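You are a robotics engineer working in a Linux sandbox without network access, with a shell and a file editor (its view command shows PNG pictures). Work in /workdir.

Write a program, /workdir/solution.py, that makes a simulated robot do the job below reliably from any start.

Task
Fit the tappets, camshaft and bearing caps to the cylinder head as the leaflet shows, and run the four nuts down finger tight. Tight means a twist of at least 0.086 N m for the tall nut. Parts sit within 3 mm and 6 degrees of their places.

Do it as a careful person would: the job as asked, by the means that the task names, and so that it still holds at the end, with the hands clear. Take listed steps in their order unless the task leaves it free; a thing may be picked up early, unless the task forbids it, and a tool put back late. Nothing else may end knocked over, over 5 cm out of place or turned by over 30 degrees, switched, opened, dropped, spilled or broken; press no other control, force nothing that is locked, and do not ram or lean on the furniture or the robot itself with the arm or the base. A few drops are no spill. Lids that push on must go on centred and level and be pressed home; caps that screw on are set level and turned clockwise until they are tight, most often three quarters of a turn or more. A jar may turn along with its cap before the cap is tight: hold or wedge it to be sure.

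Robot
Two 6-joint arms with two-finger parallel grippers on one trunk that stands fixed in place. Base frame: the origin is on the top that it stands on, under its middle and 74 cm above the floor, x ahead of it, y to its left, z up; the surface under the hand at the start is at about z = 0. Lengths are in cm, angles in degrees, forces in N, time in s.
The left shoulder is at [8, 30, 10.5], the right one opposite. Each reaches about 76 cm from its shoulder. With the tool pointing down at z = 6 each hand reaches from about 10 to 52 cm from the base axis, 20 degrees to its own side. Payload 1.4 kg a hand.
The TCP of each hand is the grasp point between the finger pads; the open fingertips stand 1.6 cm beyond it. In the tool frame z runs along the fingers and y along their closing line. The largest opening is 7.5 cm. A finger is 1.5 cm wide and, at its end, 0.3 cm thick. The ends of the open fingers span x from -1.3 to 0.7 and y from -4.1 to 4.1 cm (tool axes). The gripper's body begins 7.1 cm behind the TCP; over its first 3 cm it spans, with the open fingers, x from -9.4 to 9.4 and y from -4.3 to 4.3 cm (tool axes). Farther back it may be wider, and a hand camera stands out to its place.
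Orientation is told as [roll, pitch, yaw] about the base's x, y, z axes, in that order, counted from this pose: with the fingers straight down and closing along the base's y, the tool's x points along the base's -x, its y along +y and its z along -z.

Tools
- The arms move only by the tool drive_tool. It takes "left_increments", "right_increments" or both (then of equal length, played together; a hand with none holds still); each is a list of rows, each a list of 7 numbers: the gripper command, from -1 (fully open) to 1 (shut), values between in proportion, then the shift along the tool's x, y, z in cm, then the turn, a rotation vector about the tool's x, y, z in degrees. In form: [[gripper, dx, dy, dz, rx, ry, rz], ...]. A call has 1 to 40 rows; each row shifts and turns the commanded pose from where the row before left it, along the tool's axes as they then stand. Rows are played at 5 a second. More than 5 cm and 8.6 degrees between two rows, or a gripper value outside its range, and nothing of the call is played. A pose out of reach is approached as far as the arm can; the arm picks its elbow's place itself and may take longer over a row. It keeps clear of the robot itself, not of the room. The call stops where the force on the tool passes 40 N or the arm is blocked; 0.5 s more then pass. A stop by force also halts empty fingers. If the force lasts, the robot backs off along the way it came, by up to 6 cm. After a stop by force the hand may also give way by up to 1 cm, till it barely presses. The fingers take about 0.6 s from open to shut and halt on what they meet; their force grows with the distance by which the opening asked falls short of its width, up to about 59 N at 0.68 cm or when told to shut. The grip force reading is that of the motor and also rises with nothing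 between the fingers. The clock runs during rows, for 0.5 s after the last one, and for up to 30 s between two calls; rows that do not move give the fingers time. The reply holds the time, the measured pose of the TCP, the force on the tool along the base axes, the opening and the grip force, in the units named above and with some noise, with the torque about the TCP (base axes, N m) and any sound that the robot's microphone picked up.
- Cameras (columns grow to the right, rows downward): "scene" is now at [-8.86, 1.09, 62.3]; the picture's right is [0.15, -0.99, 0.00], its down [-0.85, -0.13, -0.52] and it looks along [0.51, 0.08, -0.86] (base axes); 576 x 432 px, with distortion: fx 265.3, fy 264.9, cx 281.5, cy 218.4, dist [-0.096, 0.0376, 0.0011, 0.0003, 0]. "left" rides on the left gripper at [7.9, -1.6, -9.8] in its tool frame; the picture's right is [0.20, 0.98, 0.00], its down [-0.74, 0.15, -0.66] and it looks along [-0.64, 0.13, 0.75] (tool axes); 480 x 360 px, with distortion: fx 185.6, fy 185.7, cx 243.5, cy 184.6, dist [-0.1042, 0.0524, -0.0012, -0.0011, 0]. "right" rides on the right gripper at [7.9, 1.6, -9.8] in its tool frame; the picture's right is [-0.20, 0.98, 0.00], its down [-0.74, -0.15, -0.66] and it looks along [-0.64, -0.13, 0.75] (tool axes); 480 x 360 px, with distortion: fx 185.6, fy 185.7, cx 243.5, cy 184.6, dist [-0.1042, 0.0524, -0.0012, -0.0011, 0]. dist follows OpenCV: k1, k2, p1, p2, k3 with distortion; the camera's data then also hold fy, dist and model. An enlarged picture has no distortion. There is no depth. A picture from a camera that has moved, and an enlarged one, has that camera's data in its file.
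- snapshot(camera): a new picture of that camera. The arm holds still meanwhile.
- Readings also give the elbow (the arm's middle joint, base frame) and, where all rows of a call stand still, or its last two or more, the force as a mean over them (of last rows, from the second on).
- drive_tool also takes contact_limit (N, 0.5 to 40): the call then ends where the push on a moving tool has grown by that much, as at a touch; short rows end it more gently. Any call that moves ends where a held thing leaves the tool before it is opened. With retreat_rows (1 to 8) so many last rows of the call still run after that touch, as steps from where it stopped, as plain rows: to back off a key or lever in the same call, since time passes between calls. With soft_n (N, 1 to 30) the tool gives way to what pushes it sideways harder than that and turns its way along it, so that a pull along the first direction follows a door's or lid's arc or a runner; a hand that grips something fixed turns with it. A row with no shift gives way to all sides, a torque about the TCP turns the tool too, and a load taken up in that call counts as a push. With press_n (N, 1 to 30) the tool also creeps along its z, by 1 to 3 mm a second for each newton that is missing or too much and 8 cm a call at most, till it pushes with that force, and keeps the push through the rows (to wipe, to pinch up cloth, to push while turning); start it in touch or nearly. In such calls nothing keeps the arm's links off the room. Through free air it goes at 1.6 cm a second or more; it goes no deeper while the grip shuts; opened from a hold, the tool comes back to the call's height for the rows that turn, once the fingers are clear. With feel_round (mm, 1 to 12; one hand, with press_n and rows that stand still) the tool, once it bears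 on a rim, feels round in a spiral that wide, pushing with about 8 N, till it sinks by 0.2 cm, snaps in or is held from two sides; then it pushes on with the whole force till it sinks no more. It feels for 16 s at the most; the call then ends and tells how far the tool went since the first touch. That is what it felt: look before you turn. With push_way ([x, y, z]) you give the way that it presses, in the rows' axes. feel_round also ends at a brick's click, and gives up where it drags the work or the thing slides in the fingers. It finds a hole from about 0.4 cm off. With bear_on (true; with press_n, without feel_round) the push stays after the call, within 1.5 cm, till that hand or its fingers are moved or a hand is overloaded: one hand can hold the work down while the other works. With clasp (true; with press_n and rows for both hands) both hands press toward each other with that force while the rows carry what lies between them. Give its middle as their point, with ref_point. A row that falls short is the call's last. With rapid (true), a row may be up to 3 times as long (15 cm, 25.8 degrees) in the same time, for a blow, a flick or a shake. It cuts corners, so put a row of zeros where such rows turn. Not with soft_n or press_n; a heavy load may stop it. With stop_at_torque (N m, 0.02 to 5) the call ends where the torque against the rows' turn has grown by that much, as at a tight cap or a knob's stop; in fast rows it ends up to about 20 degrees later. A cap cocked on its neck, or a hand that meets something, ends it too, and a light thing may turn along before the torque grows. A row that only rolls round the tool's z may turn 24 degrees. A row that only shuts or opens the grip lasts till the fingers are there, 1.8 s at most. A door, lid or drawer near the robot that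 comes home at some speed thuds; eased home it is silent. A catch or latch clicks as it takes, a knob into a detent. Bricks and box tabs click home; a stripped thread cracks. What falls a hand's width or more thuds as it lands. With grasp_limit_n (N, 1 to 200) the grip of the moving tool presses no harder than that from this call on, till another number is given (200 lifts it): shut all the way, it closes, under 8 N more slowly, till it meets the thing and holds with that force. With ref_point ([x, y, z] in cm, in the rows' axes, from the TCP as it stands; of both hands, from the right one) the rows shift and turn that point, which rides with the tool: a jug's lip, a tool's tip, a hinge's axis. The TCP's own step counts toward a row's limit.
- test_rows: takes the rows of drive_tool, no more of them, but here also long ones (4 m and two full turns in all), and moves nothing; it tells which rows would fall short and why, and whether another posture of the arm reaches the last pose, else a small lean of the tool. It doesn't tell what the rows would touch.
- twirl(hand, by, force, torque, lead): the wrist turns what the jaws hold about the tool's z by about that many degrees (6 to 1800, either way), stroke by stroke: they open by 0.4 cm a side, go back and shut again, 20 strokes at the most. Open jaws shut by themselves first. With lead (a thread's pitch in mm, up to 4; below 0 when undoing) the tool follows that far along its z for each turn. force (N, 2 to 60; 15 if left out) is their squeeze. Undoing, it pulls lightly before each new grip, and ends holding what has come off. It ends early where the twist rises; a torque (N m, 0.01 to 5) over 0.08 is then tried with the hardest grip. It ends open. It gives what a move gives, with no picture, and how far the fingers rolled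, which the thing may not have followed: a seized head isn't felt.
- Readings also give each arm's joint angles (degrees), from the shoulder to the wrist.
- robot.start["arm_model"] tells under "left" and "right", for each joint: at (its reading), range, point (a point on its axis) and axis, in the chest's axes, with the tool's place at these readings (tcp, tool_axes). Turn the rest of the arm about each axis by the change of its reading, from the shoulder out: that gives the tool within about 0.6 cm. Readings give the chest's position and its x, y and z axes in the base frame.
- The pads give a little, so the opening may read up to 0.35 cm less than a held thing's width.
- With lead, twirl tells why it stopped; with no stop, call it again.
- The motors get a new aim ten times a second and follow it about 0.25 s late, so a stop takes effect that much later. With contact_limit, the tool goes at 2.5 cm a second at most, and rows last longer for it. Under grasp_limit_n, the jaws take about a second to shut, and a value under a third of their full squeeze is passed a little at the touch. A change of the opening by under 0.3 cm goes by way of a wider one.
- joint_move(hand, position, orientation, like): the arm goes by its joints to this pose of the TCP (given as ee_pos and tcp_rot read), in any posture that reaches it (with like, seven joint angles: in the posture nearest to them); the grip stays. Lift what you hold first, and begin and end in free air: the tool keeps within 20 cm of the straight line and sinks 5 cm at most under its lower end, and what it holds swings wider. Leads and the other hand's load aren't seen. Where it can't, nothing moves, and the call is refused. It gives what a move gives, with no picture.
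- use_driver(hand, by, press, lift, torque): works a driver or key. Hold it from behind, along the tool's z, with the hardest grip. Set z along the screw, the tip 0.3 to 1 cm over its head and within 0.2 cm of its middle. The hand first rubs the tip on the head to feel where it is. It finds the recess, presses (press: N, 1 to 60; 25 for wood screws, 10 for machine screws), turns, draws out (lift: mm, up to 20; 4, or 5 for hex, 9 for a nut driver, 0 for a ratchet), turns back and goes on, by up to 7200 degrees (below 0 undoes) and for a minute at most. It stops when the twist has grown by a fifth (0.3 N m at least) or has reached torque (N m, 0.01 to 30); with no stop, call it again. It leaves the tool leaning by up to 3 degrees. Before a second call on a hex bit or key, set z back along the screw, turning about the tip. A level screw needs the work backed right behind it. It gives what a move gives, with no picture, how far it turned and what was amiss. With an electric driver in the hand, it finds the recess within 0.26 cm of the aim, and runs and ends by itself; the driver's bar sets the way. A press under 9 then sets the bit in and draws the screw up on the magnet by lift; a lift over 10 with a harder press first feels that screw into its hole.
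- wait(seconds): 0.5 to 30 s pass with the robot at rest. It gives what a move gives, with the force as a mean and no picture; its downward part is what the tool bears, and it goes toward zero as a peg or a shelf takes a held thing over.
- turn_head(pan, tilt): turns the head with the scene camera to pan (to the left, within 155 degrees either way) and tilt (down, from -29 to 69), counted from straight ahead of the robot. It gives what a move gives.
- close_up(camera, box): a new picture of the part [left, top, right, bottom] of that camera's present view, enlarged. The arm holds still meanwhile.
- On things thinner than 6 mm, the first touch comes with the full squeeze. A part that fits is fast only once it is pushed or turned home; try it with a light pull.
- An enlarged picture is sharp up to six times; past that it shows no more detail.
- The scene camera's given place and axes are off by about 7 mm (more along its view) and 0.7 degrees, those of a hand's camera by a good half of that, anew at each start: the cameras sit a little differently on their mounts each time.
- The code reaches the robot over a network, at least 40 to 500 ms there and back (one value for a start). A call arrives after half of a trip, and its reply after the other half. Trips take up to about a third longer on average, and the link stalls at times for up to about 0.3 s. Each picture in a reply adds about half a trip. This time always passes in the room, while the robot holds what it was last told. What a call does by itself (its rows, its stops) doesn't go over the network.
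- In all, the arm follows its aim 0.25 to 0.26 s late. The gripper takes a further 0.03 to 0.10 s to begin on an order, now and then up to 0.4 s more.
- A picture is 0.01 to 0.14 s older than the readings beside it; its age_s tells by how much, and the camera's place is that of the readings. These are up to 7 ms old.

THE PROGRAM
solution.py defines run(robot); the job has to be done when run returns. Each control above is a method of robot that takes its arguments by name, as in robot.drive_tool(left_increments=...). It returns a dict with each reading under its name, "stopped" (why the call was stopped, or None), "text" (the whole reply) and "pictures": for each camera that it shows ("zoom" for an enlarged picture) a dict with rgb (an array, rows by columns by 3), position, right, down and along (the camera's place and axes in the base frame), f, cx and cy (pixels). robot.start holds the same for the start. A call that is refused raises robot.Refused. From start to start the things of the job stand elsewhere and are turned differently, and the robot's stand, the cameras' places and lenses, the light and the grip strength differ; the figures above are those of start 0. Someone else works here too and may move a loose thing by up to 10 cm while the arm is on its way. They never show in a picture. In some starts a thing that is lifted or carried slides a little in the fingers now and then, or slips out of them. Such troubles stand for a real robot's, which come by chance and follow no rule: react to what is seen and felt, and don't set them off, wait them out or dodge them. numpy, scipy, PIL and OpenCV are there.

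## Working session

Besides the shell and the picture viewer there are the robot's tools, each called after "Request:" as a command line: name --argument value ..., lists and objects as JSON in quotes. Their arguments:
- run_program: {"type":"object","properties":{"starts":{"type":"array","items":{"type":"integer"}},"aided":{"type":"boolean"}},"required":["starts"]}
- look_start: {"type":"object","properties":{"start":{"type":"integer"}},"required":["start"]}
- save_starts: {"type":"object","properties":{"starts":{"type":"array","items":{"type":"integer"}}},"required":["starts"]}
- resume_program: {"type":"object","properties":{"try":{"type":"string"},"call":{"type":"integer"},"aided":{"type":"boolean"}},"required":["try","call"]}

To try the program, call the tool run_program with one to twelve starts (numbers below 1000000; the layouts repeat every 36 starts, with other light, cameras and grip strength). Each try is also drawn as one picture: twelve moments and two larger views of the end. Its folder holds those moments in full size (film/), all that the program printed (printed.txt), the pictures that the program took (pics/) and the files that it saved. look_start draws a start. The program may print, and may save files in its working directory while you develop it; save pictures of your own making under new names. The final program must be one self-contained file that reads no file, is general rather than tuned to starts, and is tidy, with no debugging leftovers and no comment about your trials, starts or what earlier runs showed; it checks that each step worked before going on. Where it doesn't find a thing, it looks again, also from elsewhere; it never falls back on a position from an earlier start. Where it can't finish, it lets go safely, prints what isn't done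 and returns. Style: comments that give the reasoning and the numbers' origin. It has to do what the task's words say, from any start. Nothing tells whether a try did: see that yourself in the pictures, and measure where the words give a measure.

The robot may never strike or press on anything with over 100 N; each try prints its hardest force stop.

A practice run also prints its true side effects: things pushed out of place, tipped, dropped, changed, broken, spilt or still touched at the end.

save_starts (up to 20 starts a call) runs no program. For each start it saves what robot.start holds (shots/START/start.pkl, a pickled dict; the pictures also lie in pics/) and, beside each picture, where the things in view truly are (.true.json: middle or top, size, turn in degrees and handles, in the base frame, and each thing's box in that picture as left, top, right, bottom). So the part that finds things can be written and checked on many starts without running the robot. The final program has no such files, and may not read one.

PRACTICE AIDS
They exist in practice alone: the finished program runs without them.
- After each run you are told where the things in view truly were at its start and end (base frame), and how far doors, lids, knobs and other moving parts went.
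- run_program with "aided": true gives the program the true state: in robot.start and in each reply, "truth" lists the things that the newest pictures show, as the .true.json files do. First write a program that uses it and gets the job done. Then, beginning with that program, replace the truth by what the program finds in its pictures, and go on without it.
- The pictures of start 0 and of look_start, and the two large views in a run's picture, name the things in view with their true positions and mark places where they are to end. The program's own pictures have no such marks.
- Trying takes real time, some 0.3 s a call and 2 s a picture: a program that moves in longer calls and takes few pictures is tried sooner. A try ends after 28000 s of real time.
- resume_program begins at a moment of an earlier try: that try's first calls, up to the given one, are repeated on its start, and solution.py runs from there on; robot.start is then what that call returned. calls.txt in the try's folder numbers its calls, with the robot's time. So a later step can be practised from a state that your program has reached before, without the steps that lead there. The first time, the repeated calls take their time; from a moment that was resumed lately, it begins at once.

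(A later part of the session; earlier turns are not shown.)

```bash
cd /workdir && cat src/h_find.py src/f_eyes.py
```

```text
# ---------------------------------------------------------------- finding the loose parts

def greenness(view, sigma=0.8):
    """Log of green over red: about 0.45 on the mat and 0 on metal, whatever the light."""
    soft = view.soft(sigma)
    return np.log((soft[..., 1] + 12) / (soft[..., 0] + 12))


def silhouette(view, solids, grow=0.0):
    """The pixels that solids (base axes) cover, each grown by so many cm."""
    mask = np.zeros(view.size[::-1], np.uint8)
    for solid in solids:
        q = apply(inv(view.pose), solid.corners)
        front, back = q[q[:, 2] >= 2], q[q[:, 2] < 2]
        if len(front):
            cuts = front[:, None] + (back - front[:, None]) * ((2 - front[:, 2:]) / (back[:, 2] - front[:, 2:]))[..., None]
            q = np.r_[front, cuts.reshape(-1, 3)]
            pixels = view.pixel(q[:, None] + ring_points((0, 0, 0), grow, 6)).reshape(-1, 2)
            cv2.fillConvexPoly(mask, cv2.convexHull(np.rint(pixels).astype(np.int32)), 1)
    return mask > 0


def mat_in(view):
    """The mat as a thin solid: the hull of the picture's large green areas."""
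    green = greenness(view, 1.5)
    green = (green > np.percentile(green, 90) - 0.17).astype(np.uint8)
    _, labels, stats, _ = cv2.connectedComponentsWithStats(cv2.erode(green, np.ones((3, 3))))
    ground, down = on_plane(view, grid_of(view), 0.0)
    points = ground[down & (labels > 0) & (stats[labels, cv2.CC_STAT_AREA] > 300)][:, :2]
    outline = cv2.approxPolyDP(cv2.convexHull(points.astype(np.float32)), 1.0, True)[:, 0]
    return Solid([(x, y, z) for x, y in outline for z in (-50, 50)])


def leaflet_in(view, model, head, screens):
    """The card stands behind the head and faces the same way, give or take."""
    guesses = [inv(view.pose) @ head @ flat_pose(x, y, 0, yaw) for x in (27, 34) for y in (-6, 6) for yaw in (-10, 0, 10)]
    return search(view, model, guesses, prior_of((6, 6, 0.5), (0.7, 0.7, 6)), 8.0, screens, 8, 13 * Z)


def lying(model, lie, yaw, spot):
    """A model in one of its ways to lie, turned by the yaw, with its middle over the spot."""
    T = flat_pose(0, 0, 0, yaw) @ lie
    return pose((np.asarray(spot) - apply(T, model.middle)) * [1, 1, 0]) @ T


class Patch:
    """A connected part of a picture that shows something unknown, lying on the mat or on one of the solids."""

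    def __init__(self, view, mask, solids=()):
        self.view, self.mask, pixels = view, mask, np.argwhere(mask)[:, ::-1]
        level, some = 1.2, pixels[::1 + len(pixels) // 60]  # the middle of a part is about 1.2 cm over its support
        if solids:
            levels = np.arange(15, level, -0.5)
            near = clearance(np.array([on_plane(view, some, z)[0] for z in levels])[..., None, :], 0.0, solids) < level
            level = max(levels[np.maximum.accumulate(near).mean(1) > 0.4], default=level)
        self.points = on_plane(view, pixels, level)[0]
        self.middle = self.points.mean(0)
        self.area = len(pixels) * (np.linalg.norm(self.middle - view.pose[:3, 3]) / view.f) ** 2
        way = np.linalg.eigh(np.cov((self.points - self.middle)[:, :2].T) + 1e-6 * np.eye(2))[1][:, 1]
        self.yaw, self.length = yaw_of(way), np.ptp(self.points[:, :2] @ way)
        colours = np.log(view.soft(0.7)[mask] + 12)
        self.brass = np.mean(colours[:, 0] - colours[:, 2] > 0.45)


def patches_of(view, mask, solids=()):
    """The patches of a mask that are no mere specks, the largest first."""
    count, labels, stats, _ = cv2.connectedComponentsWithStats(mask.astype(np.uint8))
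    found = [Patch(view, labels == i, solids) for i in range(1, count) if stats[i, cv2.CC_STAT_AREA] > 5]
    return sorted((patch for patch in found if patch.area > 0.6), key=lambda patch: -patch.area)


class Finder(Cell):
    """Looks for the loose parts."""

    def __init__(self, robot):
        super().__init__(robot)
        self.large, self.small = Tappet("large tappet", 1.45), Tappet("small tappet", 1.2)
        self.camshaft, self.cap, self.nut = Camshaft(), Cap(), Nut()
        self.wanted = {self.large: 2, self.small: 2, self.camshaft: 1, self.cap: 2, self.nut: 4}
        self.lost = {}  # the kinds of part that have been dropped, and so may lie in any way: where the last one was
        self.doubted = []  # parts that were not as the pole had seen them
        self.unseen = None

    def missing(self):
        return [model for model, count in self.wanted.items() if sum(p.model is model for p in self.parts) < count]

    def on_head(self, T):
        x, y, z = apply(inv(self.head), T[:3, 3])
        return abs(x) < 7 and -14 < y < 17 and z > 4

    def known(self, view):
        """All that a view should show, apart from the camera's own housing."""
        solids = self.fixtures() + [s for part in self.parts for s in part.solids()]
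        return solids + [s for arm in self.arms.values() for s in arm.solids() if s.distance(view.pose[:3, 3]) > 1]

    def find_room(self):
        """The mat with the wall behind it, and the leaflet."""
        bearing = yaw_of(apply(self.head, 30 * X))
        for pan, tilt in ((0, 60), (bearing, 50), (bearing - 20, 45), (bearing + 20, 55)):
            view = self.aim_scene(pan, tilt)
            if self.mat is None:
                self.mat = mat_in(view)
            screens = moved([s for arm in self.arms.values() for s in arm.solids()], inv(view.pose))
            fit = leaflet_in(view, self.leaflet_model, self.head, screens)
            self.shown(view, self.leaflet_model, fit, screens)  # dev
            if fit.score > 0.6 and fit.count > 80:
                self.leaflet = levelled(view.pose @ fit.T)
                return
        raise Trouble("the leaflet is not to be seen")

    def strange(self, view):
        """For each pixel 1 where bare mat should show and does not, -1 where it does, and 0 elsewhere."""
        ground, down = on_plane(view, grid_of(view), 0.0)
        free = down & (self.mat.distance(ground) < -2.5) & ~silhouette(view, self.known(view), 0.6)
        if free.sum() < 100:
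            return np.zeros(free.shape, int)
        green, light = greenness(view), view.soft(0.8)[..., 1]
        strange = (green < np.median(green[free]) - 0.15) | (light < 0.3 * np.median(light[free]))
        return np.where(cv2.morphologyEx(strange.astype(np.uint8), cv2.MORPH_CLOSE, np.ones((3, 3))), 1, -1) * free

    def patches(self, view):
        return patches_of(view, self.strange(view) > 0)

    def fit_part(self, view, model, guesses, reach, screens, prior=None, tries=3, any_roll=True):
        """The best fit from guesses in base axes. Without a prior the part is taken to lie level as guessed."""
        def level(T):
            return prior_at(view.pose @ T, (2, 2, 0.15), (0.5, 0.5, 10), model.middle)

        fit = search(view, model, [inv(view.pose) @ T for T in guesses], level if prior is None else prior,
                     reach, screens, tries, model.middle, isinstance(model, Tappet))
        if isinstance(model, Camshaft) and any_roll and fit.score > 0.3:  # only the lobes show how it is rolled
            rolled = [fit.T @ pose(R=about(Y, roll)) for roll in range(0, 360, 30)]
            fit = best_of(fit_edges(view, model, T, prior_of(0.3, (1, 15, 2)), 5.0, screens) for T in rolled)
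        return fit

    def admit(self, model, T):
        """Note a part that has been seen from afar, unless a hand has already found that sight to be wrong."""
        middle = apply(T, model.middle)
        if any(part.model is model and np.linalg.norm(part.middle - middle) < 1.5 for part in self.doubted):
            return False
        self.parts.append(Part(model, T, float(model not in self.lost and T[2, 2] > 0.9)))
        return True

    def lies_at(self, model, rank, spot, yaw=None):
        """Guesses for a part in one of its lies; `yaw` is the direction of its length, if that is known."""
        lie, period = model.lies[rank]
        yaws = range(0, max(period, 1), 15) if yaw is None else \
            [yaw + flip + off for flip in range(0, period, 180) for off in (0, -6, 6, -14, 14)]
        return [lying(model, lie, yaw, spot) for yaw in yaws]

    def identify(self, view, patch):
        """Note the small part that explains the patch, if there is one. It stands upright unless it clearly does not."""
        screens = moved(self.known(view), inv(view.pose))
        models = [m for m in self.missing() if (m is self.nut) == (patch.brass > 0.4) or patch.length > 5]
        best = (0.0, None, None)
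        for rank in range(3):
            for model in models:
                likely = rank == 0 or model in self.lost
                if model is self.camshaft or rank >= len(model.lies) or (not likely and best[0] > 0.6):
                    continue
                guesses = self.lies_at(model, rank, patch.middle, patch.yaw if min(model.length, patch.length) > 5 else None)
                fit = self.fit_part(view, model, guesses, 1.0 + 0.5 * min(abs(model.length - patch.length), 8), screens)
                T = view.pose @ fit.T
                covered = (silhouette(view, moved(model.solids, T), 0.2) & patch.mask).sum() / patch.mask.sum()
                merit = fit.merit * min(1.0, 0.75 + covered / 2) * (covered > 0.1) - 0.1 * (not likely)
                self.shown(view, model, fit, screens, f"rank {rank} merit {merit:.2f} covered {covered:.2f}")  # dev
                if merit > best[0]:
                    best = (merit, model, T)
        return best[0] > 0.55 and self.admit(*best[1:])

    def find_camshaft(self, view, patches):
        """Much of it may be hidden: try every way that it could lie through a patch without crossing bare mat."""
        strange = self.strange(view)
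        strange[cv2.dilate((strange > 0).astype(np.uint8), np.ones((3, 3))) > 0] = 1
        yaws = np.arange(0, 180, 4.0)
        ways = spin(2, yaws)[:, None, :, 1]
        spots = np.array([patch.middle for patch in patches[:8]])
        spots += (view.pose[:3, 3] - spots) * 0.8 / (view.pose[2, 3] - 1.2)  # its axis is about 2 cm up
        middles = spots[:, None, None] + ways * np.arange(-12, 12.5)[:, None]
        points = middles[..., None, :] + ways[..., None, :] * np.linspace(-11.5, 11.5, 24)[:, None]
        pixels = np.rint(view.pixel(apply(inv(view.pose), points))).astype(int)
        u, v = np.moveaxis(np.clip(pixels, 0, view.size - 1), -1, 0)
        seen = strange[v, u] * view.inside(pixels)
        merit = (seen > 0).sum(-1) - 2 * (seen < 0).sum(-1) + 4 * np.minimum(clearance(points, 1.1, self.fixtures()), 0)
        for _ in range(2):
            best = np.unravel_index(merit.argmax(), merit.shape)
            if merit[best] < 2:
                return
            spot, yaw = middles[best], yaws[best[1]]
            merit[(np.linalg.norm(middles - spot, axis=-1) < 5) & (np.abs(wrap(yaws - yaw, 180)) < 15)[:, None]] = 0
            if self.check_camshaft(view.eye, self.lies_at(self.camshaft, 0, spot, yaw), 3.0):
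                return

    def check_camshaft(self, eye, guesses, reach, prior=None):
        view = eye.zoom(apply(guesses[0], corners_of(self.camshaft.solids)), 1 + reach)
        screens = moved(self.known(view), inv(view.pose))
        fit = self.fit_part(view, self.camshaft, guesses, reach, screens, prior, 6)
        self.shown(view, self.camshaft, fit, screens)  # dev
        return fit.score > 0.65 and fit.count > 80 and self.admit(self.camshaft, view.pose @ fit.T)

    def scan(self, eye):
        """Take a picture, and a close-up of each patch in it."""
        view = eye.snapshot()
        hidden = silhouette(view, self.known(view), 1.5)
        q = apply(inv(view.pose), self.unseen)
        u, v = np.clip(np.rint(view.pixel(q)).astype(int), 0, view.size - 1).T
        self.unseen = self.unseen[hidden[v, u] | (q[:, 2] < 2) | ~view.inside(view.pixel(q), 10)]
        patches = self.patches(view)
        if self.camshaft in self.missing() and patches and patches[0].length > 11:
            self.find_camshaft(view, patches)
        for patch in self.patches(view)[:20]:
            if self.missing() in ([], [self.camshaft]) or silhouette(view, self.known(view), 0.6)[patch.mask].mean() > 0.8:
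                continue
            close = eye.zoom(patch.points, 3.0)
            for _ in range(3):  # parts that lie close together make one patch
                near = [p for p in self.patches(close) if np.linalg.norm(p.middle - patch.middle) < 1.5 + patch.length / 2]
                if not (near and self.identify(close, near[0])):
                    break
        if self.camshaft in self.missing() and self.patches(view):
            self.find_camshaft(view, self.patches(view))

    def go_and_see(self, points, screens, worth, heights=(10, 26)):
        """Take the camera that can see the points best to them, and give its arm; `worth` rates the rays to them."""
        n, rng, views = 2000, self.rng, []
        for arm in self.arms.values():
            spots = points[rng.integers(len(points), size=n)] + rng.uniform((-12, -12, heights[0]), (8, 12, heights[1]), (n, 3))
            q = arm.posture(tool_poses(arm, spots, rng.uniform(-10, 50, n), rng.normal(0, 12, n), rng.uniform(-110, 110, n)))
            q = np.r_[q[arm.chain.room(q) > 3][:200], [parked(arm)]]
            eye, hiding = self.eyes[arm.side], screens + self.other(arm).solids()
            for posture in q[arm.gaps(q, self.obstacles(arm)) > 2.5]:
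                camera = arm.tool(posture) @ arm.mount
                pixels, shown = eye.pixels(points, camera)
                shown &= (np.abs(pixels / eye.size - (0.5, 0.27)) < (0.4, 0.21)).all(1)  # the fingers fill the lower half
                shown[shown] = in_sight(camera[:3, 3], points[shown], hiding)
                views.append((worth(points[shown] - camera[:3, 3]).sum(), arm, posture))
        for merit, arm, posture in sorted(views, key=lambda view: -view[0])[:5]:
            if merit > 0 and arm.route(posture, self.obstacles(arm), 2.5):
                arm.travel(posture, self.obstacles(arm), 2.5)
                return arm
        return None

    def survey(self):
        """Find the parts on the mat anew, from the pole."""
        for arm in self.arms.values():
            self.park(arm)
        self.parts, self.unknown = [part for part in self.parts if self.on_head(part.pose)], ANY_PART
        cells = np.array([(x, y, 1.0) for x in np.arange(-15, 75, 2.0) for y in np.arange(-70, 71, 2.0)])
        reach = np.min([np.linalg.norm(cells - arm.chain.base, axis=1) for arm in self.arms.values()], axis=0)
        cells = cells[(self.mat.distance(cells) < -3) & (reach > 7) & (reach < 60)]
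        self.unseen = cells[clearance(cells[:, None], 0.0, self.fixtures(), -9) > 0.7]
        self.aim_scene(0)
        if self.camshaft in self.missing():
            rest = self.head @ REST
            self.check_camshaft(self.eyes["scene"], [rest, rest @ flat_pose(0, 0, 0, 180)], 1.0, prior_of(0.3, 1))
        self.scan(self.eyes["scene"])

    def search_hidden(self):
        """Look behind the parked arms, then with the hands wherever the pole can't see."""
        if self.missing():
            for arm in self.arms.values():
                self.park(arm, -15)
            self.scan(self.eyes["scene"])
            for arm in self.arms.values():
                self.park(arm)
        for _ in range(10):
            if not self.missing() or not len(self.unseen):
                break
            screens = [Solid(s.corners, s.planes - (0, 0, 0, 0.7)) for s in self.fixtures()]
            arm = self.go_and_see(self.unseen, screens, lambda rays: np.linalg.norm(rays, axis=1) < 50)
            self.note("viewpoint", arm and arm.side, len(self.unseen), [m.name for m in self.missing()])  # dev
            if arm:
                self.scan(self.eyes[arm.side])
                self.park(arm)


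# ---------------------------------------------------------------- cameras and calibration

class Eye:
    """A camera, on an arm or (without one) on the pole. Its views carry `pose`, where it truly was."""

    def __init__(self, robot, name, arm=None):
        self.robot, self.name, self.arm = robot, name, arm
        picture = robot.start["pictures"][name]
        self.size = np.array(picture["rgb"].shape[1::-1], float)
        self.f, self.c = picture["f"], np.array([picture["cx"], picture["cy"]])
        self.bulge = picture["dist"][:2]
        self.error = np.eye(4)  # the pole camera's true place in its told axes
        self.read = View(picture).read

    def where(self):
        return self.arm.tool() @ self.arm.mount if self.arm else self.read @ self.error

    def develop(self, picture):
        view = View(picture)
        self.read, view.eye = view.read, self
        if self.arm:
            self.arm.note_pose(view.read @ inv(self.arm.told_mount))
            view.q = self.arm.q + self.arm.play
            view.fingers = moved(Fingers(self.arm.opening).screens, inv(self.arm.mount))
        else:
            view.fingers = []
        view.pose = self.where()
        return view

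    def snapshot(self):
        return self.develop(self.robot.snapshot(camera=self.name)["pictures"][self.name])

    def pixels(self, points, camera=None):
        """Where points show in the plain picture, and which of them lie in it."""
        q = apply(inv(self.where() if camera is None else camera), points)
        xy = q[..., :2] / np.maximum(q[..., 2:], 1e-3)
        r2 = np.minimum((xy ** 2).sum(-1, keepdims=True), 1.5)
        pixels = self.c + self.f * xy * (1 + self.bulge[0] * r2 + self.bulge[1] * r2 ** 2)
        return pixels, (q[..., 2] > 2) & ((pixels > 0) & (pixels < self.size)).all(-1)

    def zoom(self, points, margin=0.0, widest=1.0):
        """A close-up of the points with `margin` cm round them, at most that share of the picture wide."""
        points = np.atleast_2d(points)
        pixels, shown = self.pixels(points)
        if not shown.any():
            raise Trouble(f"the {self.name} camera does not face what it should look at")
        low, high = pixels[shown].min(0), pixels[shown].max(0)
        pad = 2 * margin * self.f / np.linalg.norm(points[shown].mean(0) - self.where()[:3, 3])
        size = self.size * np.clip(((high - low + pad) / self.size).max(), 1 / 6, widest)
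        corner = np.clip((low + high - size) / 2, 0, self.size - size)
        frame = [int(round(v)) for v in (*corner, *(corner + size))]
        return self.develop(self.robot.close_up(camera=self.name, box=frame)["pictures"]["zoom"])


def loosened(info, T, shift, degrees):
    """What is known of a model at T in a camera's axes, if that camera is itself unsure by so much."""
    A = adjoint(inv(T))
    return np.linalg.inv(np.linalg.inv(info + 1e-3 * np.eye(6)) + A @ np.linalg.inv(prior_of(shift, degrees)) @ A.T)


class Calibration:
    """Joint errors, camera mounts and the head's place, solved together from all sightings so far."""

    # How far each unknown may be off at first: joint offsets (degrees; the wrist has the large ones), their give
    # (degrees for a cm of the hand's lever), the arm's place (cm), and a camera's place (cm) and turn (degrees).
    ARM = np.r_[0.5, 0.4, 0.5, 2.5, 2.5, 3.0, 0.004, 0.004, 0.008, 0.015, [0.2] * 3, [0.35] * 6]
    GIVE = np.array([0.013, 0.013, 0.013, 0.045])
    POLE = np.r_[0.6, 0.6, 1.0, [0.6] * 3]

    def __init__(self, eyes, head):
        self.eyes, self.first_head, self.head = eyes, head, head
        self.spans = {"left": slice(0, 19), "right": slice(19, 38), "scene": slice(38, 44)}
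        self.scale = np.r_[self.ARM, self.ARM, self.POLE, 3.0, 3.0, 5.0]
        self.x = np.zeros(len(self.scale))
        self.sightings = {name: [] for name in eyes}

    def add(self, view, fit, of_head=True):
        """A fit of the head or, in a hand's camera, of that hand's fingers."""
        slack = (0.02, 0.05) if not of_head else (0.05, 0.17) if view.eye.arm else (0.1, 0.1)
        weight = np.linalg.cholesky(loosened(fit.info, fit.T, *slack)).T
        self.sightings[view.eye.name].append((view.q if view.eye.arm else view.read, inv(fit.T), weight, of_head))

    def unpack(self, x, name):
        """A camera's joint errors and mount, and the head's pose."""
        values = x * self.scale
        own, arm = values[self.spans[name]], self.eyes[name].arm
        mount = nudge(arm.told_mount if arm else np.eye(4), np.r_[own[-6:-3], np.radians(own[-3:])])
        if arm:  # the readings are right where the arm first stood, whatever the offsets are
            own[6:10] += self.GIVE
            own[10:13] += (arm.chain.tool(arm.first_q) - arm.chain.tool(arm.first_q + own[:6]))[:3, 3]
        return own[:-6], mount, self.first_head @ flat_pose(values[-3], values[-2], 0, values[-1])

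    def misses(self, x, name):
        errors, mount, head = self.unpack(x, name)
        arm = self.eyes[name].arm
        at, seen, weight, of_head = (np.array(column) for column in zip(*self.sightings[name]))
        carrier = arm.tool(at, errors) if arm else at
        D = seen @ np.where(of_head[:, None, None], np.linalg.inv(carrier @ mount) @ head, inv(mount))
        return np.einsum("nij,nj->ni", weight, np.c_[D[:, :3, 3], turn_of(D[:, :3, :3])])

    def solve(self):
        n = len(self.x)
        for _ in range(5):
            A, b = np.eye(n), -self.x
            for name in (name for name in self.eyes if self.sightings[name]):
                miss = self.misses(self.x, name)
                trust = 1 / (1 + (miss ** 2).sum(1) / 30)  # a sighting that disagrees with the rest counts less
                J = np.zeros(miss.shape + (n,))
                for i in np.r_[self.spans[name], n - 3:n]:
                    J[..., i] = (self.misses(self.x + 1e-4 * np.eye(n)[i], name) - miss) / 1e-4
                A += np.einsum("s,sij,sik->jk", trust, J, J)
                b = b - np.einsum("s,sij,si->j", trust, J, miss)
            self.x = self.x + np.linalg.solve(A, b)
        for name, eye in self.eyes.items():
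            errors, mount, self.head = self.unpack(self.x, name)
            if eye.arm:
                eye.arm.errors, eye.arm.mount = errors, mount
            else:
                eye.error = mount
```

```bash
cd /workdir && cat src/c_models.py
```

```text
# ---------------------------------------------------------------- the things, as measured in close-ups (cm)

DECK, RIM, TOWER_TOP, STUD_TOP = 6.0, 7.3, 9.92, 12.98  # heights on the head above the mat
TOWER_Y, STUD_X, STUD_RADIUS = 6.0, 2.8, 0.49
BORES = {-9.6: 1.228, -2.4: 1.477, 2.4: 1.477, 9.6: 1.228}  # place along the head: radius
REST = pose((13.0, -1.0, 3.7))  # where the wooden rest holds the camshaft, in the head's axes


class Head:
    """Origin on the mat between the middle bores, y toward the black slot, the ports toward -x."""

    def __init__(self):
        self.solids = [box((-5.5, 5.5), (-11.2, 14.0), (0, 5.0)), box((-4.4, 4.4), (-12.3, 15.1), (0, 5.0))]
        for y in (-TOWER_Y, TOWER_Y):
            self.solids.append(box((-4.08, 4.08), (y - 1.07, y + 1.07), (5, TOWER_TOP - 1.16)))
            for s in (-1, 1):
                self.solids.append(box((s * 1.16, s * 4.08), (y - 1.07, y + 1.07), (5, TOWER_TOP)))
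                self.solids.append(drum((s * STUD_X, y, TOWER_TOP), (s * STUD_X, y, STUD_TOP), STUD_RADIUS))
        # What also stands in a hand's way: deck, plate with its bolts, ports and the rings round the bores.
        self.plate = box((-6, 6), (-15, 17.5), (0, 0.7))
        self.bulk = self.solids[2:] + [self.plate, box((-5.6, 5.6), (-12.4, 15.2), (0, 5.1)),
                                       box((-4.9, 4.9), (-11.8, 14.6), (0, DECK))]
        self.bulk += [drum((x, y, 0), (x, y, 1.4), 0.9, 8) for x in (-4.6, 4.6) for y in (-13.7, 16.3)]
        self.bulk += [box((-7.0, 0), (y - 2, y + 2), (0, 5.1)) for y in (-7.2, 7.2)]
        self.bulk += [drum((0, y, DECK), (0, y, RIM), r + 0.55) for y, r in BORES.items()]

    def edges(self, eye):
        e = Edges()
        e.prism([(-6.03, -15), (5.9, -15), (5.9, 17.47), (-6.03, 17.47)], 0.11, 0.7, eye, RED, None, "plate", 0.63, 0.3)
        for x in (-5.595, 5.54):
            e.line((x, -10.4, 5.04), (x, 13.2, 5.04), -x * X, ANY, "body", 0.63)
        for y in (-12.39, 15.19):
            e.line((-3.6, y, 5.04), (3.6, y, 5.04), -y * Y, ANY, "body", 0.63)
        e.prism([(-3.49, 12.11), (3.45, 12.11), (3.45, 13.89), (-3.49, 13.89)], DECK, DECK + 0.01, eye,
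                DARK, DARK, "slot", 0.37, 0.15)
        for y, r in BORES.items():
            e.circle((0, y, RIM), r, DARK, f"bore {y}", 32)
            e.circle((0, y, RIM), r + 0.545, ANY, "boss", 24)
        for y, s in itertools.product((-TOWER_Y, TOWER_Y), (-1, 1)):
            top = [(s * x, y + w, TOWER_TOP) for x, w in ((1.14, -1.085), (4.075, -1.085), (4.075, 1.085), (1.14, 1.085))]
            for i, corner in enumerate(top):
                e.line(corner, top[i - 1], X, ANY, "tower", 0.37)
            for corner in top[1:3]:
                e.line((*corner[:2], DECK + 0.3), corner, X, ANY, "tower", 0.47)
            foot = np.array([s * STUD_X, y, 0])
            e.flanks(foot + (TOWER_TOP + 0.2) * Z, foot + (STUD_TOP - 0.2) * Z, STUD_RADIUS, eye, ANY, "stud", 0.31)
            e.circle(foot + STUD_TOP * Z, 0.393, ANY, "stud top", 12)
        return e


TOOL_DOWN = np.diag([-1.0, 1.0, -1.0])
FINGER_TIP, FINGER_FRONT = 1.525, 0.624
# The hand may lean as far as the gripper's body (one way) and its camera (the other) stay off the mat.
LEANS = np.array([0, 8, 15, 22, 30, 38, -8, -15, -22, -30])


def pinch(lean, at):
    """A tool pose that closes along y, its hand leaning toward its camera, the fingertips reaching down to `at`."""
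    R = about(Y, -lean) @ TOOL_DOWN
    return pose(np.add(at, 0.6 * abs(np.sin(np.radians(lean))) * Z) - R @ [0.04, 0, FINGER_TIP], R)


def yaws(step, span=360):
    return np.array([flat_pose(0, 0, 0, yaw) for yaw in range(0, span, step)])


def plain(model):
    """The model as seen against metal or the fingers, where its outline has no green to go by."""
    twin = copy.copy(model)
    twin.outline = ANY if model.outline is NOT_GREEN else model.outline
    return twin


class Grips:
    """The tool's poses on a part (`holds`), how unwelcome each is, the part's `width` between the fingers,
    and the `turns` of the part that give as good a hold again."""

    def __init__(self, holds, efforts, width, turns):
        self.holds, self.efforts = np.array(holds), np.broadcast_to(efforts, len(holds))
        self.width, self.turns = width, np.array(turns)


def grips_from_above(points, width, turns, lies=(np.eye(4),)):
    """At points over the mat, of a part that rests there in one of the lies."""
    holds = [inv(lie) @ pinch(lean, point) for lie in lies for point in points for lean in LEANS]
    return Grips(holds, np.resize(np.abs(LEANS) / 30, len(holds)), width, turns)


def grips_all_round(middle, depth, width, turns):
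    """Across a round part, from any side, the fingertips going `depth` past its middle.

    The hand can't swing through a full right angle near the mat, so a part is let go while still tilted,
    by less than would tip it back (42 degrees for the small tappet).
    """
    holds = [pose(middle, about(Y, angle)) @ pinch(0, -depth * Z) for angle in range(-180, 180, 6)]
    return Grips(holds, 0.0, width, turns)


def grips_by_ends(middle, depth, width, period):
    """Along the axis of a part that looks the same after a turn by `period` degrees about it."""
    ways = itertools.product(range(0, period, 6), (-90, 90))
    holds = [pose(middle, about(Z, angle) @ about(X, side)) @ pinch(0, -depth * Z) for angle, side in ways]
    return Grips(holds, 0.0, width, yaws(period))


def on_floor(model, R):
    """A model turned by R, with its lowest point on the mat."""
    return pose(-(corners_of(model.solids) @ R.T)[:, 2].min() * Z, R)


# A part's model also has `lies`: its resting poses on the mat, upright first, each with the yaw after which it
# repeats; `waits`: the lies in which it may be left on its way to the head; and a `flip` that turns it over, if it
# has much the same outline that way up. Its `righting` lists the ways to deal with it once it has toppled, the best
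# first: the grips, the poses in which to let go (each with the lie that it then falls into), and lies for a stop.


class Tappet:
    """Origin in the middle of its foot, z up. The foot has the wider chamfer, and the top carries a thin disc."""

    height, top, foot_chamfer, top_chamfer = 2.6, 2.57, 0.1, 0.055

    def __init__(self, name, radius):
        self.name, self.radius = name, radius
        self.solids = [drum((0, 0, 0), (0, 0, self.height), radius)]
        self.outline = ANY  # its polished side mirrors the mat
        self.middle, self.length = self.height / 2 * Z, 4.0
        self.grips = grips_from_above([(0, 0, 1.1), (0, 0, 1.55)], 2 * radius, yaws(15))
        # High up only if need be; and its tilt shows poorly where the camera looks along its axis.
        self.grips.efforts = self.grips.efforts + np.repeat([0, 4], len(LEANS)) + np.tile(LEANS < -10, 2)
        self.flip = pose(self.height * Z, about(Y, 180))
        self.lies = [(np.eye(4), 0), (on_floor(self, about(Y, 90)), 360), (self.flip, 0)]
        self.waits = [np.eye(4)]

    def righting(self, T):
        """Out of a tight spot it is first taken by its ends, and out of a bore by what stands out of that."""
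        stand, side = [(on_floor(self, about(Y, tilt)), np.eye(4)) for tilt in (0, 10, 18, 26)], self.lies[1][0]
        return [(grips_all_round(self.middle, 0.75, 2 * self.radius, yaws(15)), stand, [side]),
                (grips_by_ends(self.middle, 0.3, self.height, 12), [(side, side)], [side]),
                (grips_all_round(self.middle + 0.6 * T[2, 2] * Z, 0.35, 2 * self.radius, yaws(15)), stand, [side])]

    def edges(self, eye):
        e, r = Edges(), self.radius
        e.flanks(0.25 * Z, (self.top - 0.2) * Z, r, eye, ANY, "flank", 0.15)

        def facing(out):
            return out @ eye > r

        for z, inward, chamfer in ((0.0, 1, self.foot_chamfer), (self.top, -1, self.top_chamfer)):
            e.circle((z + inward * chamfer) * Z, r, ANY, "shoulder", 40, keep=facing)
            if (z - eye[2]) * inward > 0:
                e.circle(z * Z, r - chamfer, ANY, "end", 40)
        if eye[2] > self.top:  # the large one's disc is as bright as its top, so only the step on the near side shows
            e.circle(self.height * Z, r - 0.295, ANY, "disc", 36, keep=facing if r > 1.3 else None)
        return e


class Nut:
    """Origin in the middle of its foot, z up, two flats facing y."""

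    name, height, across, hole = "nut", 1.4, 1.7, 0.528

    def __init__(self):
        self.corners = ring_points((0, 0, 0), self.across / np.sqrt(3), 6)
        self.solids = [Solid(np.r_[self.corners, self.corners + self.height * Z])]
        self.outline = BRASS
        self.middle, self.length = self.height / 2 * Z, 2.5
        self.grips = grips_from_above([(0, 0, 0.35)], self.across, yaws(60))
        self.lies = [(np.eye(4), 60), (on_floor(self, about(X, 90)), 180)]
        self.waits, self.flip = [np.eye(4)], None

    def righting(self, T):
        """On its side it shows its corners to the fingers. Either face may come up."""
        stand = [(on_floor(self, about(Y, face + tilt)), np.eye(4)) for face in (0, 180) for tilt in (0, 10, 18, 26)]
        side = self.lies[1][0]
        return [(grips_all_round(self.middle, 0.45, self.across + 0.15, yaws(30)), stand, [side]),
                (grips_by_ends(self.middle, 0.3, self.height, 60), [(side, side)], [side])]

    def edges(self, eye):
        e = Edges()
        e.prism(self.corners[:, :2], 0, self.height, eye, self.outline, ANY, "hex", 0.12)
        if not 0 <= eye[2] <= self.height:
            e.circle(self.height * (eye[2] > 0) * Z, self.hole, ANY, "hole", 20)
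        return e


class Cap:
    """Origin in the middle of its foot, z up, x through both holes."""

    name, height, length, width, hole, arch = "cap", 1.8, 8.15, 2.19, 0.55, 1.13

    def __init__(self):
        self.solids = [box((-self.length / 2, self.length / 2), (-self.width / 2, self.width / 2), (0, self.height))]
        self.outline = NOT_GREEN
        self.middle = self.height / 2 * Z
        # Beside the arch, for the camshaft's collars leave the fingers no room in the middle.
        self.grips = grips_from_above([(-2.5, 0, 0.45), (2.3, 0, 0.45)], self.width, yaws(180))
        self.flip = pose(self.height * Z, about(X, 180))
        self.lies = [(np.eye(4), 180), (on_floor(self, about(X, 90)), 360), (self.flip, 180)]
        self.waits = [np.eye(4)]

    def righting(self, T):
        """Too long to be gripped by its ends, it is rolled sideways past its tipping point, a face at a time."""
        roll = 90 * round(np.degrees(np.arctan2(T[2, 1], T[2, 2])) / 90)
        lie, on_side = on_floor(self, about(X, roll)), roll % 180 != 0
        lie = pose(-apply(lie, self.middle) * [1, 1, 0]) @ lie
        grips = grips_from_above([(-1.8, 0, 0.9), (1.8, 0, 0.9)], self.height if on_side else self.width, [np.eye(4)],
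                                 yaws(180) @ lie)
        # It tips over at 39 degrees from its side and at 51 from its back.
        steps = [-np.sign(roll) * 53] if on_side else [-61, 61] if roll else [0]
        ends = [tuple(on_floor(self, about(X, roll + by)) for by in (step, 90 * np.sign(step))) for step in steps]
        return [(grips, ends, [lie])]

    def edges(self, eye):
        a, b = self.length / 2, self.width / 2
        e = Edges()
        e.prism([(-a, -b), (a, -b), (a, b), (-a, b)], 0, self.height, eye, self.outline, ANY, "block", 0.23)
        e.drop(lambda p: (np.abs(p[:, 0]) < self.arch + 0.1) & (p[:, 2] < 0.1))
        if abs(eye[1]) > b:
            e.circle((0, np.sign(eye[1]) * b, 0), self.arch, ANY, "arch", 36, Y, keep=lambda out: out[:, 2] > 0.1)
        if eye[2] < 0:
            for x in (-self.arch, self.arch):
                e.line((x, 0.1 - b, 0), (x, b - 0.1, 0), X, ANY, "groove", 0.15)
        if not 0 <= eye[2] <= self.height:
            for x in (-STUD_X, STUD_X):
                e.circle((x, 0, self.height * (eye[2] > 0)), self.hole, ANY, "hole", 20)
        return e


class Camshaft:
    """Origin on its axis midway between the journals, y toward the sprocket, the noses up to either side."""

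    name = "camshaft"
    shaft, journal, collar, heel, sprocket = 0.89, 1.1, 1.465, 1.345, 2.75  # radii
    tail, wheel, half_journal, half_lobe, collar_out = -10.85, (12.75, 13.25), 1.2, 0.6, 1.41
    nose, nose_out = 0.55, 1.39  # the radius of a lobe's nose, and its middle's distance from the axis
    lobes = {-9.6: -70, -2.4: 70, 2.4: -70, 9.6: 70}  # place: the nose's angle from upright

    def __init__(self):
        self.solids = [drum(self.tail * Y, 13.4 * Y, self.shaft), drum(*np.outer(self.wheel, Y), self.sprocket)]
        self.solids += [drum((y - self.half_journal) * Y, (y + self.half_journal) * Y, self.journal) for y in (-TOWER_Y, TOWER_Y)]
        self.collars = [TOWER_Y - self.collar_out, TOWER_Y + self.collar_out]
        self.solids += [drum((y - 0.12) * Y, (y + 0.12) * Y, self.collar - 0.03) for y in self.collars]
        self.profiles = [self.profile(y, angle) for y, angle in self.lobes.items()]
        self.solids += [Solid(np.r_[p[::2] - self.half_lobe * Y, p[::2] + self.half_lobe * Y]) for p, _ in self.profiles]
        self.outline = NOT_GREEN
        # On the bare shaft between the middle lobes, from any side and either way round.
        # The more the hand leans, the farther on its tips go, to keep the fingers' edges off both lobes.
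        ways = list(itertools.product(range(-180, 180, 10), (-90, 90), (10, 17, 25, 35)))
        holds = [pose(R=about(Y, roll) @ about(Z, yaw)) @ pinch(lean, (lean / 20 - 1, 0, -0.8)) for roll, yaw, lean in ways]
        self.grips = Grips(holds, [abs(lean - 17) / 30 for _, _, lean in ways], 2 * self.shaft, [np.eye(4)])
        self.middle, self.length = Y, 24.3
        self.lies, self.flip = [(self.on_mat(0), 360)], None
        # It stays put in any roll that has the round back of its last lobe on the mat.
        self.waits = [self.on_mat(roll) for roll in range(-50, 91, 20)]

    def on_mat(self, roll):
        """On the mat it rests on its sprocket and its last lobe."""
        low = -(self.profiles[0][0] @ about(Y, roll)[2]).min()
        slope = (self.sprocket - low) / (self.wheel[0] + 9.6)
        return pose((low + 9.6 * slope) * Z, turn(slope * X) @ about(Y, roll))

    def profile(self, y, angle):
        """Points round a lobe and their outward directions: heel, flank, nose, flank."""
        flank = np.arccos((self.heel - self.nose) / self.nose_out)
        angles = np.r_[np.linspace(flank, 2 * np.pi - flank, 22), [-flank] * 3, np.linspace(-flank, flank, 8), [flank] * 3]
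        out = np.c_[np.sin(angles), 0 * angles, np.cos(angles)]
        share = np.r_[[0] * 22, 0.25, 0.5, 0.75, [1] * 8, 0.75, 0.5, 0.25][:, None]
        points = (1 - share) * self.heel * out + share * (self.nose_out * Z + self.nose * out)
        return y * Y + points @ about(Y, angle).T, out @ about(Y, angle).T

    def edges(self, eye):
        e = Edges()

        def facing(out):
            return out @ eye > self.collar

        e.flanks((self.tail + 0.2) * Y, self.wheel[0] * Y, self.shaft, eye, self.outline, "shaft", 0.3)
        for y in (-TOWER_Y, TOWER_Y):
            e.flanks((y - 1) * Y, (y + 1) * Y, self.journal, eye, self.outline, "journal", 0.2)
        for side in (-1, 1):
            e.circle((side * self.half_journal - TOWER_Y) * Y, self.journal, ANY, "journal end", 24, Y, facing)
        for y in self.collars:
            e.circle((y + 0.045 * np.sign(y - eye[1])) * Y, self.collar, ANY, "collar", 30, Y, facing)
        for points, out in self.profiles:
            lit = ((eye - points) * out).sum(1)
            for end in (-self.half_lobe, self.half_lobe):
                seen = (lit > 0) | ((eye[1] - points[0, 1] - end) * end > 0)
                e.add(points[seen] + end * Y, np.cross(Y, out[seen]), -out[seen], ANY, "lobe end")
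            for i in np.flatnonzero(lit * np.roll(lit, 1) < 0):
                p = (points[i] * lit[i - 1] - points[i - 1] * lit[i]) / (lit[i - 1] - lit[i])
                e.line(p - 0.45 * Y, p + 0.45 * Y, -out[i], self.outline, "lobe side", 0.149)
        return e


def rest_solids():
    """The wooden rest in the head's axes: a bolted board and two blocks with cheeks."""
    solids = [box((-3.2, 3.2), (-8, 8), (-3.7, -2.5))]
    for y in (-TOWER_Y, TOWER_Y):
        solids.append(box((-2.3, 2.3), (y - 0.7, y + 0.7), (-3.7, -1.15)))
        solids += [box((s * 1.2, s * 2.3), (y - 0.7, y + 0.7), (-3.7, 0.0)) for s in (-1, 1)]
    return moved(solids, REST)


class Leaflet:
    """A card that leans back over its foot. Origin under its middle, the printed side toward -x."""

    width, depth, height, ridge = 42.0, 19.3, 26.5, 5.0

    def __init__(self):
        w, d = self.width / 2, self.depth / 2
        self.solids = [Solid([(x, y, z) for y in (-w, w) for x, z in ((-d, 0), (d, 0), (self.ridge, self.height))])]

    def edges(self, eye):
        w, d = self.width / 2, self.depth / 2
        e = Edges()
        e.line((-d, -w, 0), (-d, w, 0), Z, BRIGHT, "foot", 1.0)
        e.line((self.ridge, -w, self.height), (self.ridge, w, self.height), -Z, BRIGHT, "ridge", 1.0)
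        for s in (-1, 1):
            e.line((-d, s * w, 0), (self.ridge, s * w, self.height), -s * Y, BRIGHT, "side", 0.7)
        return e


# Cross-sections of a finger in the tool's axes: z, x of its slanting back edge, thickness.
FINGER = np.array([(FINGER_TIP, -0.55, 0.29), (-1.0, -2.7, 0.75), (-3.0, -4.6, 1.55), (-5.0, -7.5, 2.6), (-6.7, -9.4, 2.7)])


class Fingers:
    """Both fingers at an opening, in the tool's axes."""

    def __init__(self, opening):
        self.half = opening / 2
        self.solids = []
        self.screens = [Solid([(x, s * (self.half + y), z) for z, back, thick in FINGER[i:i + 2]
                               for x in (back, FINGER_FRONT) for y in (0, thick)])
                        for s in (-1, 1) for i in range(len(FINGER) - 1)]

    def edges(self, eye):
        e = Edges()
        for s in (-1, 1):
            def stretch(a, b, inner, start, end, n):
                a, b = (np.array([x, s * (self.half + y), z]) for x, y, z in (a, b))
                e.add(a + np.linspace(start, end, n)[:, None] * (b - a), unit(b - a), inner, DARK, "finger")
            stretch((FINGER_FRONT, 0.29, 1.5), (FINGER_FRONT, 0.618, -0.3), -s * Y, 0.2, 0.9, 10)
            stretch((FINGER_FRONT, 0.407, -0.3), (FINGER_FRONT, 2.175, -4.5), -s * Y, 0.25, 0.8, 16)
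            stretch((FINGER_FRONT, 0.1, FINGER_TIP), (FINGER_FRONT, 0.25, FINGER_TIP), -Z, 0.2, 0.8, 3)
            if s * eye[1] < self.half - 0.3:
                stretch((-0.5, 0.006, 1.6), (-2.7, 0.046, -1.0), X, 0.15, 0.9, 12)
                stretch((0.7, 0.006, FINGER_TIP), (-0.5, 0.006, FINGER_TIP), -Z, 0.2, 0.7, 5)
        return e
```

```bash
cd /workdir && grep -n -v "sees" runs/020_start17/dev.txt | sed -n 1,400p | cut -c1-260 | awk 'NR>=30 && NR<=140'
```

```text
105:163 t174 move small tappet right 4.74 [ -4.40 -13.07  -0.05] the small tappet at -9.6 cm lean 15.00 [124.00 -16.00 140.00  39.00  92.00   3.00] [ 12.00   7.00 103.00  52.00  90.00  -4.00] 
106:   165 !! ["right hand out of reach, approached as far as the arm can: row 16 (row 16: the arm would meet the robot's body; short by 1.9 cm and 6.0 degrees)"]
107:Setback: the right arm was stopped on its way.
108:165 t192 TROUBLE at ['step', 'fit_next', 'bring', 'pick', 'travel'] [('left', array([ 25.70,  37.02,  16.56])), ('right', array([ 3.78, -9.60,  9.38]))] 
109:197 t201 move small tappet right 4.90 [ -4.40 -13.07  -0.05] the small tappet at -9.6 cm lean 15.00 [124.00 -16.00 140.00  39.00  92.00   3.00] [  12.00    7.00  103.00   52.00   94.00   11.00] 
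110:   199 !! ["right hand out of reach, approached as far as the arm can: row 16 (row 16: the arm would meet the robot's body; short by 1.9 cm and 6.0 degrees)"]
111:Setback: the right arm was stopped on its way.
112:199 t214 TROUBLE at ['step', 'fit_next', 'bring', 'pick', 'travel'] [('left', array([ 25.70,  37.02,  16.56])), ('right', array([ 3.96, -9.43,  9.26]))] 
113:   200 !! ["right hand out of reach, approached as far as the arm can: row 1 (row 1: the arm would meet the robot's body; short by 0.6 cm and 1.0 degrees)"]
114:231 t222 move small tappet right 5.22 [ 56.37 -42.31  -0.07] the small tappet at 9.6 cm lean 30.00 [-17.00  37.00  78.00  35.00  76.00 -29.00] [ 55.00 -16.00 127.00  42.00 110.00  35.00] 
116:Setback: a small tappet is not where it should be.
117:234 t233 TROUBLE at ['step', 'fit_next', 'bring', 'pick', 'locate'] [('left', array([ 25.70,  37.02,  16.56])), ('right', array([ 55.74, -42.34,   6.57]))] 
149:251 t241 survey: missing [] head [ 32.30 -16.90] 45.23 cpu 44.97 
150:      cap [ 29.62  12.43   0.81] yaw 162 tilt 0 (array([-0.18, -0.17, -0.09]), 161.0, 0)
151:      cap [ 54.78 -19.33   0.87] yaw -134 tilt 0 (array([-0.12, -0.03, -0.03]), -134.0, 0)
152:      small tappet [ -4.43 -13.04   1.25] yaw 90 tilt 0 (array([-0.03, -0.34, -0.05]), 97.0, 0)
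153:      small tappet [ 56.51 -35.03   1.22] yaw 90 tilt 0 (array([ 0.01, -0.03, -0.08]), -172.0, 0)
154:      nut [ 30.14 -35.87   0.71] yaw 114 tilt 0 (array([ 0.04, -0.17,  0.01]), -65.0, 0)
155:      nut [ 18.25   5.18   0.70] yaw 107 tilt 0 (array([-0.15, -0.22,  0.00]), -133.0, 0)
156:      nut [ 22.25   6.79   0.71] yaw 131 tilt 0 (array([-0.15, -0.21,  0.01]), -169.0, 0)
157:      nut [ 54.50 -49.34   0.71] yaw 93 tilt 0 (array([ 0.10, -0.04,  0.01]), 34.0, 0)
158:      camshaft [ 17.69 -22.37   1.86] yaw -57 tilt 9 (array([-0.11,  0.03, -0.14]), 123.0, 10)
159:264 t241 move small tappet right 4.94 [ -4.43 -13.05  -0.05] the small tappet at -9.6 cm lean 15.00 [124.00 -16.00 140.00  39.00  92.00   3.00] [  12.00    7.00  103.00   52.00   94.00   11.00] 
160:   266 !! ["right hand out of reach, approached as far as the arm can: row 16 (row 16: the arm would meet the robot's body; short by 1.9 cm and 6.0 degrees)"]
161:Setback: the right arm was stopped on its way.
162:266 t268 TROUBLE at ['step', 'fit_next', 'bring', 'pick', 'travel'] [('left', array([ 25.70,  37.02,  16.56])), ('right', array([ 3.89, -9.54,  9.23]))] 
163:290 t277 move small tappet right 5.35 [ 56.51 -35.03  -0.08] the small tappet at -9.6 cm lean 15.00 [-5.00 49.00 55.00 57.00 90.00 -6.00] [  13.00   10.00   99.00   63.00  106.00   71.00] 
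166:   296 down err [-0.17  0.09 -0.39] [-0.36  0.74  0.19] F [ 9.00 -2.00  1.00] op 3.98 0.1
167:   297 shut err [-0.18  0.09 -0.39] [-0.36  0.74  0.16] F [ 5.00 -1.00 -0.00] op 2.29 56.3
168:   298 lifted  F [-11.00   1.00  -3.00] op 2.29 56.2
173:   306 hover err [-0.04 -0.03  0.05] [-0.01  0.06  0.37] F [ 0.00  1.00  1.00] op 2.29 56.3
174:   307 peck err [ 0.05 -0.09 -0.67] [ 0.22  0.06  0.24] F [-0.00  2.00  3.00] op 2.29 55.4
175:   307 seat err [ 0.05 -0.09 -0.22] [ 0.22  0.06  0.24] F [-0.00  2.00  3.00] op 2.29 55.4
178:311 t306    seat off [-0.02 -0.06 -0.07] [-0.23  0.57  0.00] [('small b', [39.1, -23.6, 7.3], -157.0, 0)]
179:334 t309 move small tappet right 4.78 [ -4.43 -13.05  -0.05] the small tappet at 9.6 cm lean 15.00 [124.00 -16.00 140.00  39.00  92.00   4.00] [ 48.00  -5.00 115.00  52.00  88.00 -13.00] 
180:   336 !! ["right hand out of reach, approached as far as the arm can: row 16 (row 16: the arm would meet the robot's body; short by 1.8 cm and 5.0 degrees)"]
181:Setback: the right arm was stopped on its way.
182:336 t320 TROUBLE at ['step', 'fit_next', 'bring', 'pick', 'travel'] [('left', array([ 25.69,  37.03,  16.56])), ('right', array([ 3.77, -9.53,  9.40]))] 
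183:   337 !! ["right hand out of reach, approached as far as the arm can: row 5 (row 5: the arm would meet the robot's body; short by 0.8 cm and 2.0 degrees)"]
184:370 t326 move small tappet right 5.35 [ -4.43 -13.05  -0.05] the small tappet at 9.6 cm lean 22.00 [127.00 -23.00 145.00  35.00  99.00  20.00] [ 46.00 -11.00 122.00  45.00  86.00 -13.00] 
187:   376 down err [-0.02  0.00 -0.11] [ 0.18  0.46  0.43] F [ 1.00  2.00  2.00] op 3.98 0.1
188:   377 shut err [-0.03 -0.02 -0.16] [ 0.13  0.36  0.40] F [-0.00  2.00  3.00] op 2.26 56.2
189:   378 lifted  F [ 1.00  0.00 -3.00] op 2.26 55.7
191:   380 !! ["right hand out of reach, approached as far as the arm can: row 3 (row 3: the arm would meet the robot's body; short by 1.9 cm and 3.0 degrees)"]
192:Setback: the right arm was stopped on its way.
193:380 t348 TROUBLE at ['step', 'fit_next', 'bring', 'insert', 'travel'] [('left', array([ 25.69,  37.03,  16.56])), ('right', array([ 0.40, -9.62,  7.93]))] 
194:   384 !! ["right hand out of reach, approached as far as the arm can: row 1 (row 1: the arm would meet the robot's body; short by 0.8 cm and 5.0 degrees)"]
195:Setback: the right arm was stopped on its way.
196:384 t355 TROUBLE at ['recover', 'set_down', 'travel'] [('left', array([ 25.69,  37.03,  16.56])), ('right', array([ 0.50, -9.50, 12.16]))] 
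197:   386 !! ["right hand out of reach, approached as far as the arm can: row 6 (row 6: the arm would meet the robot's body; short by 0.5 cm and 1.0 degrees)"]
198:   387 !! ["right hand out of reach, approached as far as the arm can: row 1 (row 1: the arm would meet the robot's body; short by 1.9 cm and 3.0 degrees)"]
199:Setback: the right arm was stopped on its way.
200:387 t359 TROUBLE at ['recover', 'set_down', 'travel'] [('left', array([ 25.69,  37.03,  16.56])), ('right', array([ 0.50, -9.41, 12.33]))] 
201:   390 !! ["right hand out of reach, approached as far as the arm can: row 1 (row 1: the arm would meet the robot's body; short by 3.2 cm and 4.0 degrees)"]
202:Setback: the right arm was stopped on its way.
203:390 t365 TROUBLE at ['recover', 'set_down', 'travel'] [('left', array([ 25.69,  37.03,  16.56])), ('right', array([ 0.45, -9.26, 12.45]))] 
204:   393 !! ["right hand out of reach, approached as far as the arm can: row 1 (row 1: the arm would meet the robot's body; short by 2.7 cm and 3.0 degrees)"]
205:Setback: the right arm was stopped on its way.
206:393 t370 TROUBLE at ['recover', 'set_down', 'travel'] [('left', array([ 25.69,  37.03,  16.56])), ('right', array([ 0.40, -9.32, 12.52]))] 
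207:   396 !! ["right hand out of reach, approached as far as the arm can: row 1 (row 1: the arm would meet the robot's body; short by 3.4 cm and 3.0 degrees)"]
208:Setback: the right arm was stopped on its way.
209:396 t375 TROUBLE at ['recover', 'set_down', 'travel'] [('left', array([ 25.69,  37.03,  16.56])), ('right', array([ 0.45, -9.29, 12.51]))] 
210:   398 !! ["right hand out of reach, approached as far as the arm can: row 9 (row 9: the arm would meet the robot's body; short by 0.5 cm and 1.0 degrees)"]
211:   399 !! ["right hand out of reach, approached as far as the arm can: row 1 (row 1: the arm would meet the robot's body; short by 2.3 cm and 3.0 degrees)"]
212:Setback: the right arm was stopped on its way.
213:399 t380 TROUBLE at ['recover', 'set_down', 'travel'] [('left', array([ 25.69,  37.03,  16.56])), ('right', array([ 0.45, -9.25, 12.57]))] 
214:   403 !! ["right hand out of reach, approached as far as the arm can: row 1 (row 1: the arm would meet the robot's body; short by 1.9 cm and 4.0 degrees)"]
215:The hands could not be drawn back: the right arm was stopped on its way.
216:Not done: the small tappet at 9.6 cm is not fitted; the camshaft is not fitted; the cap at -6.0 cm is not fitted; the cap at 6.0 cm is not fitted; the nut at -2.8, -6.0 cm is not fitted; the nut at -2.8, 6.0 cm is not fitted; the nut at 2.8, -6.0 cm is not
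217:real 611 cpu 54
```

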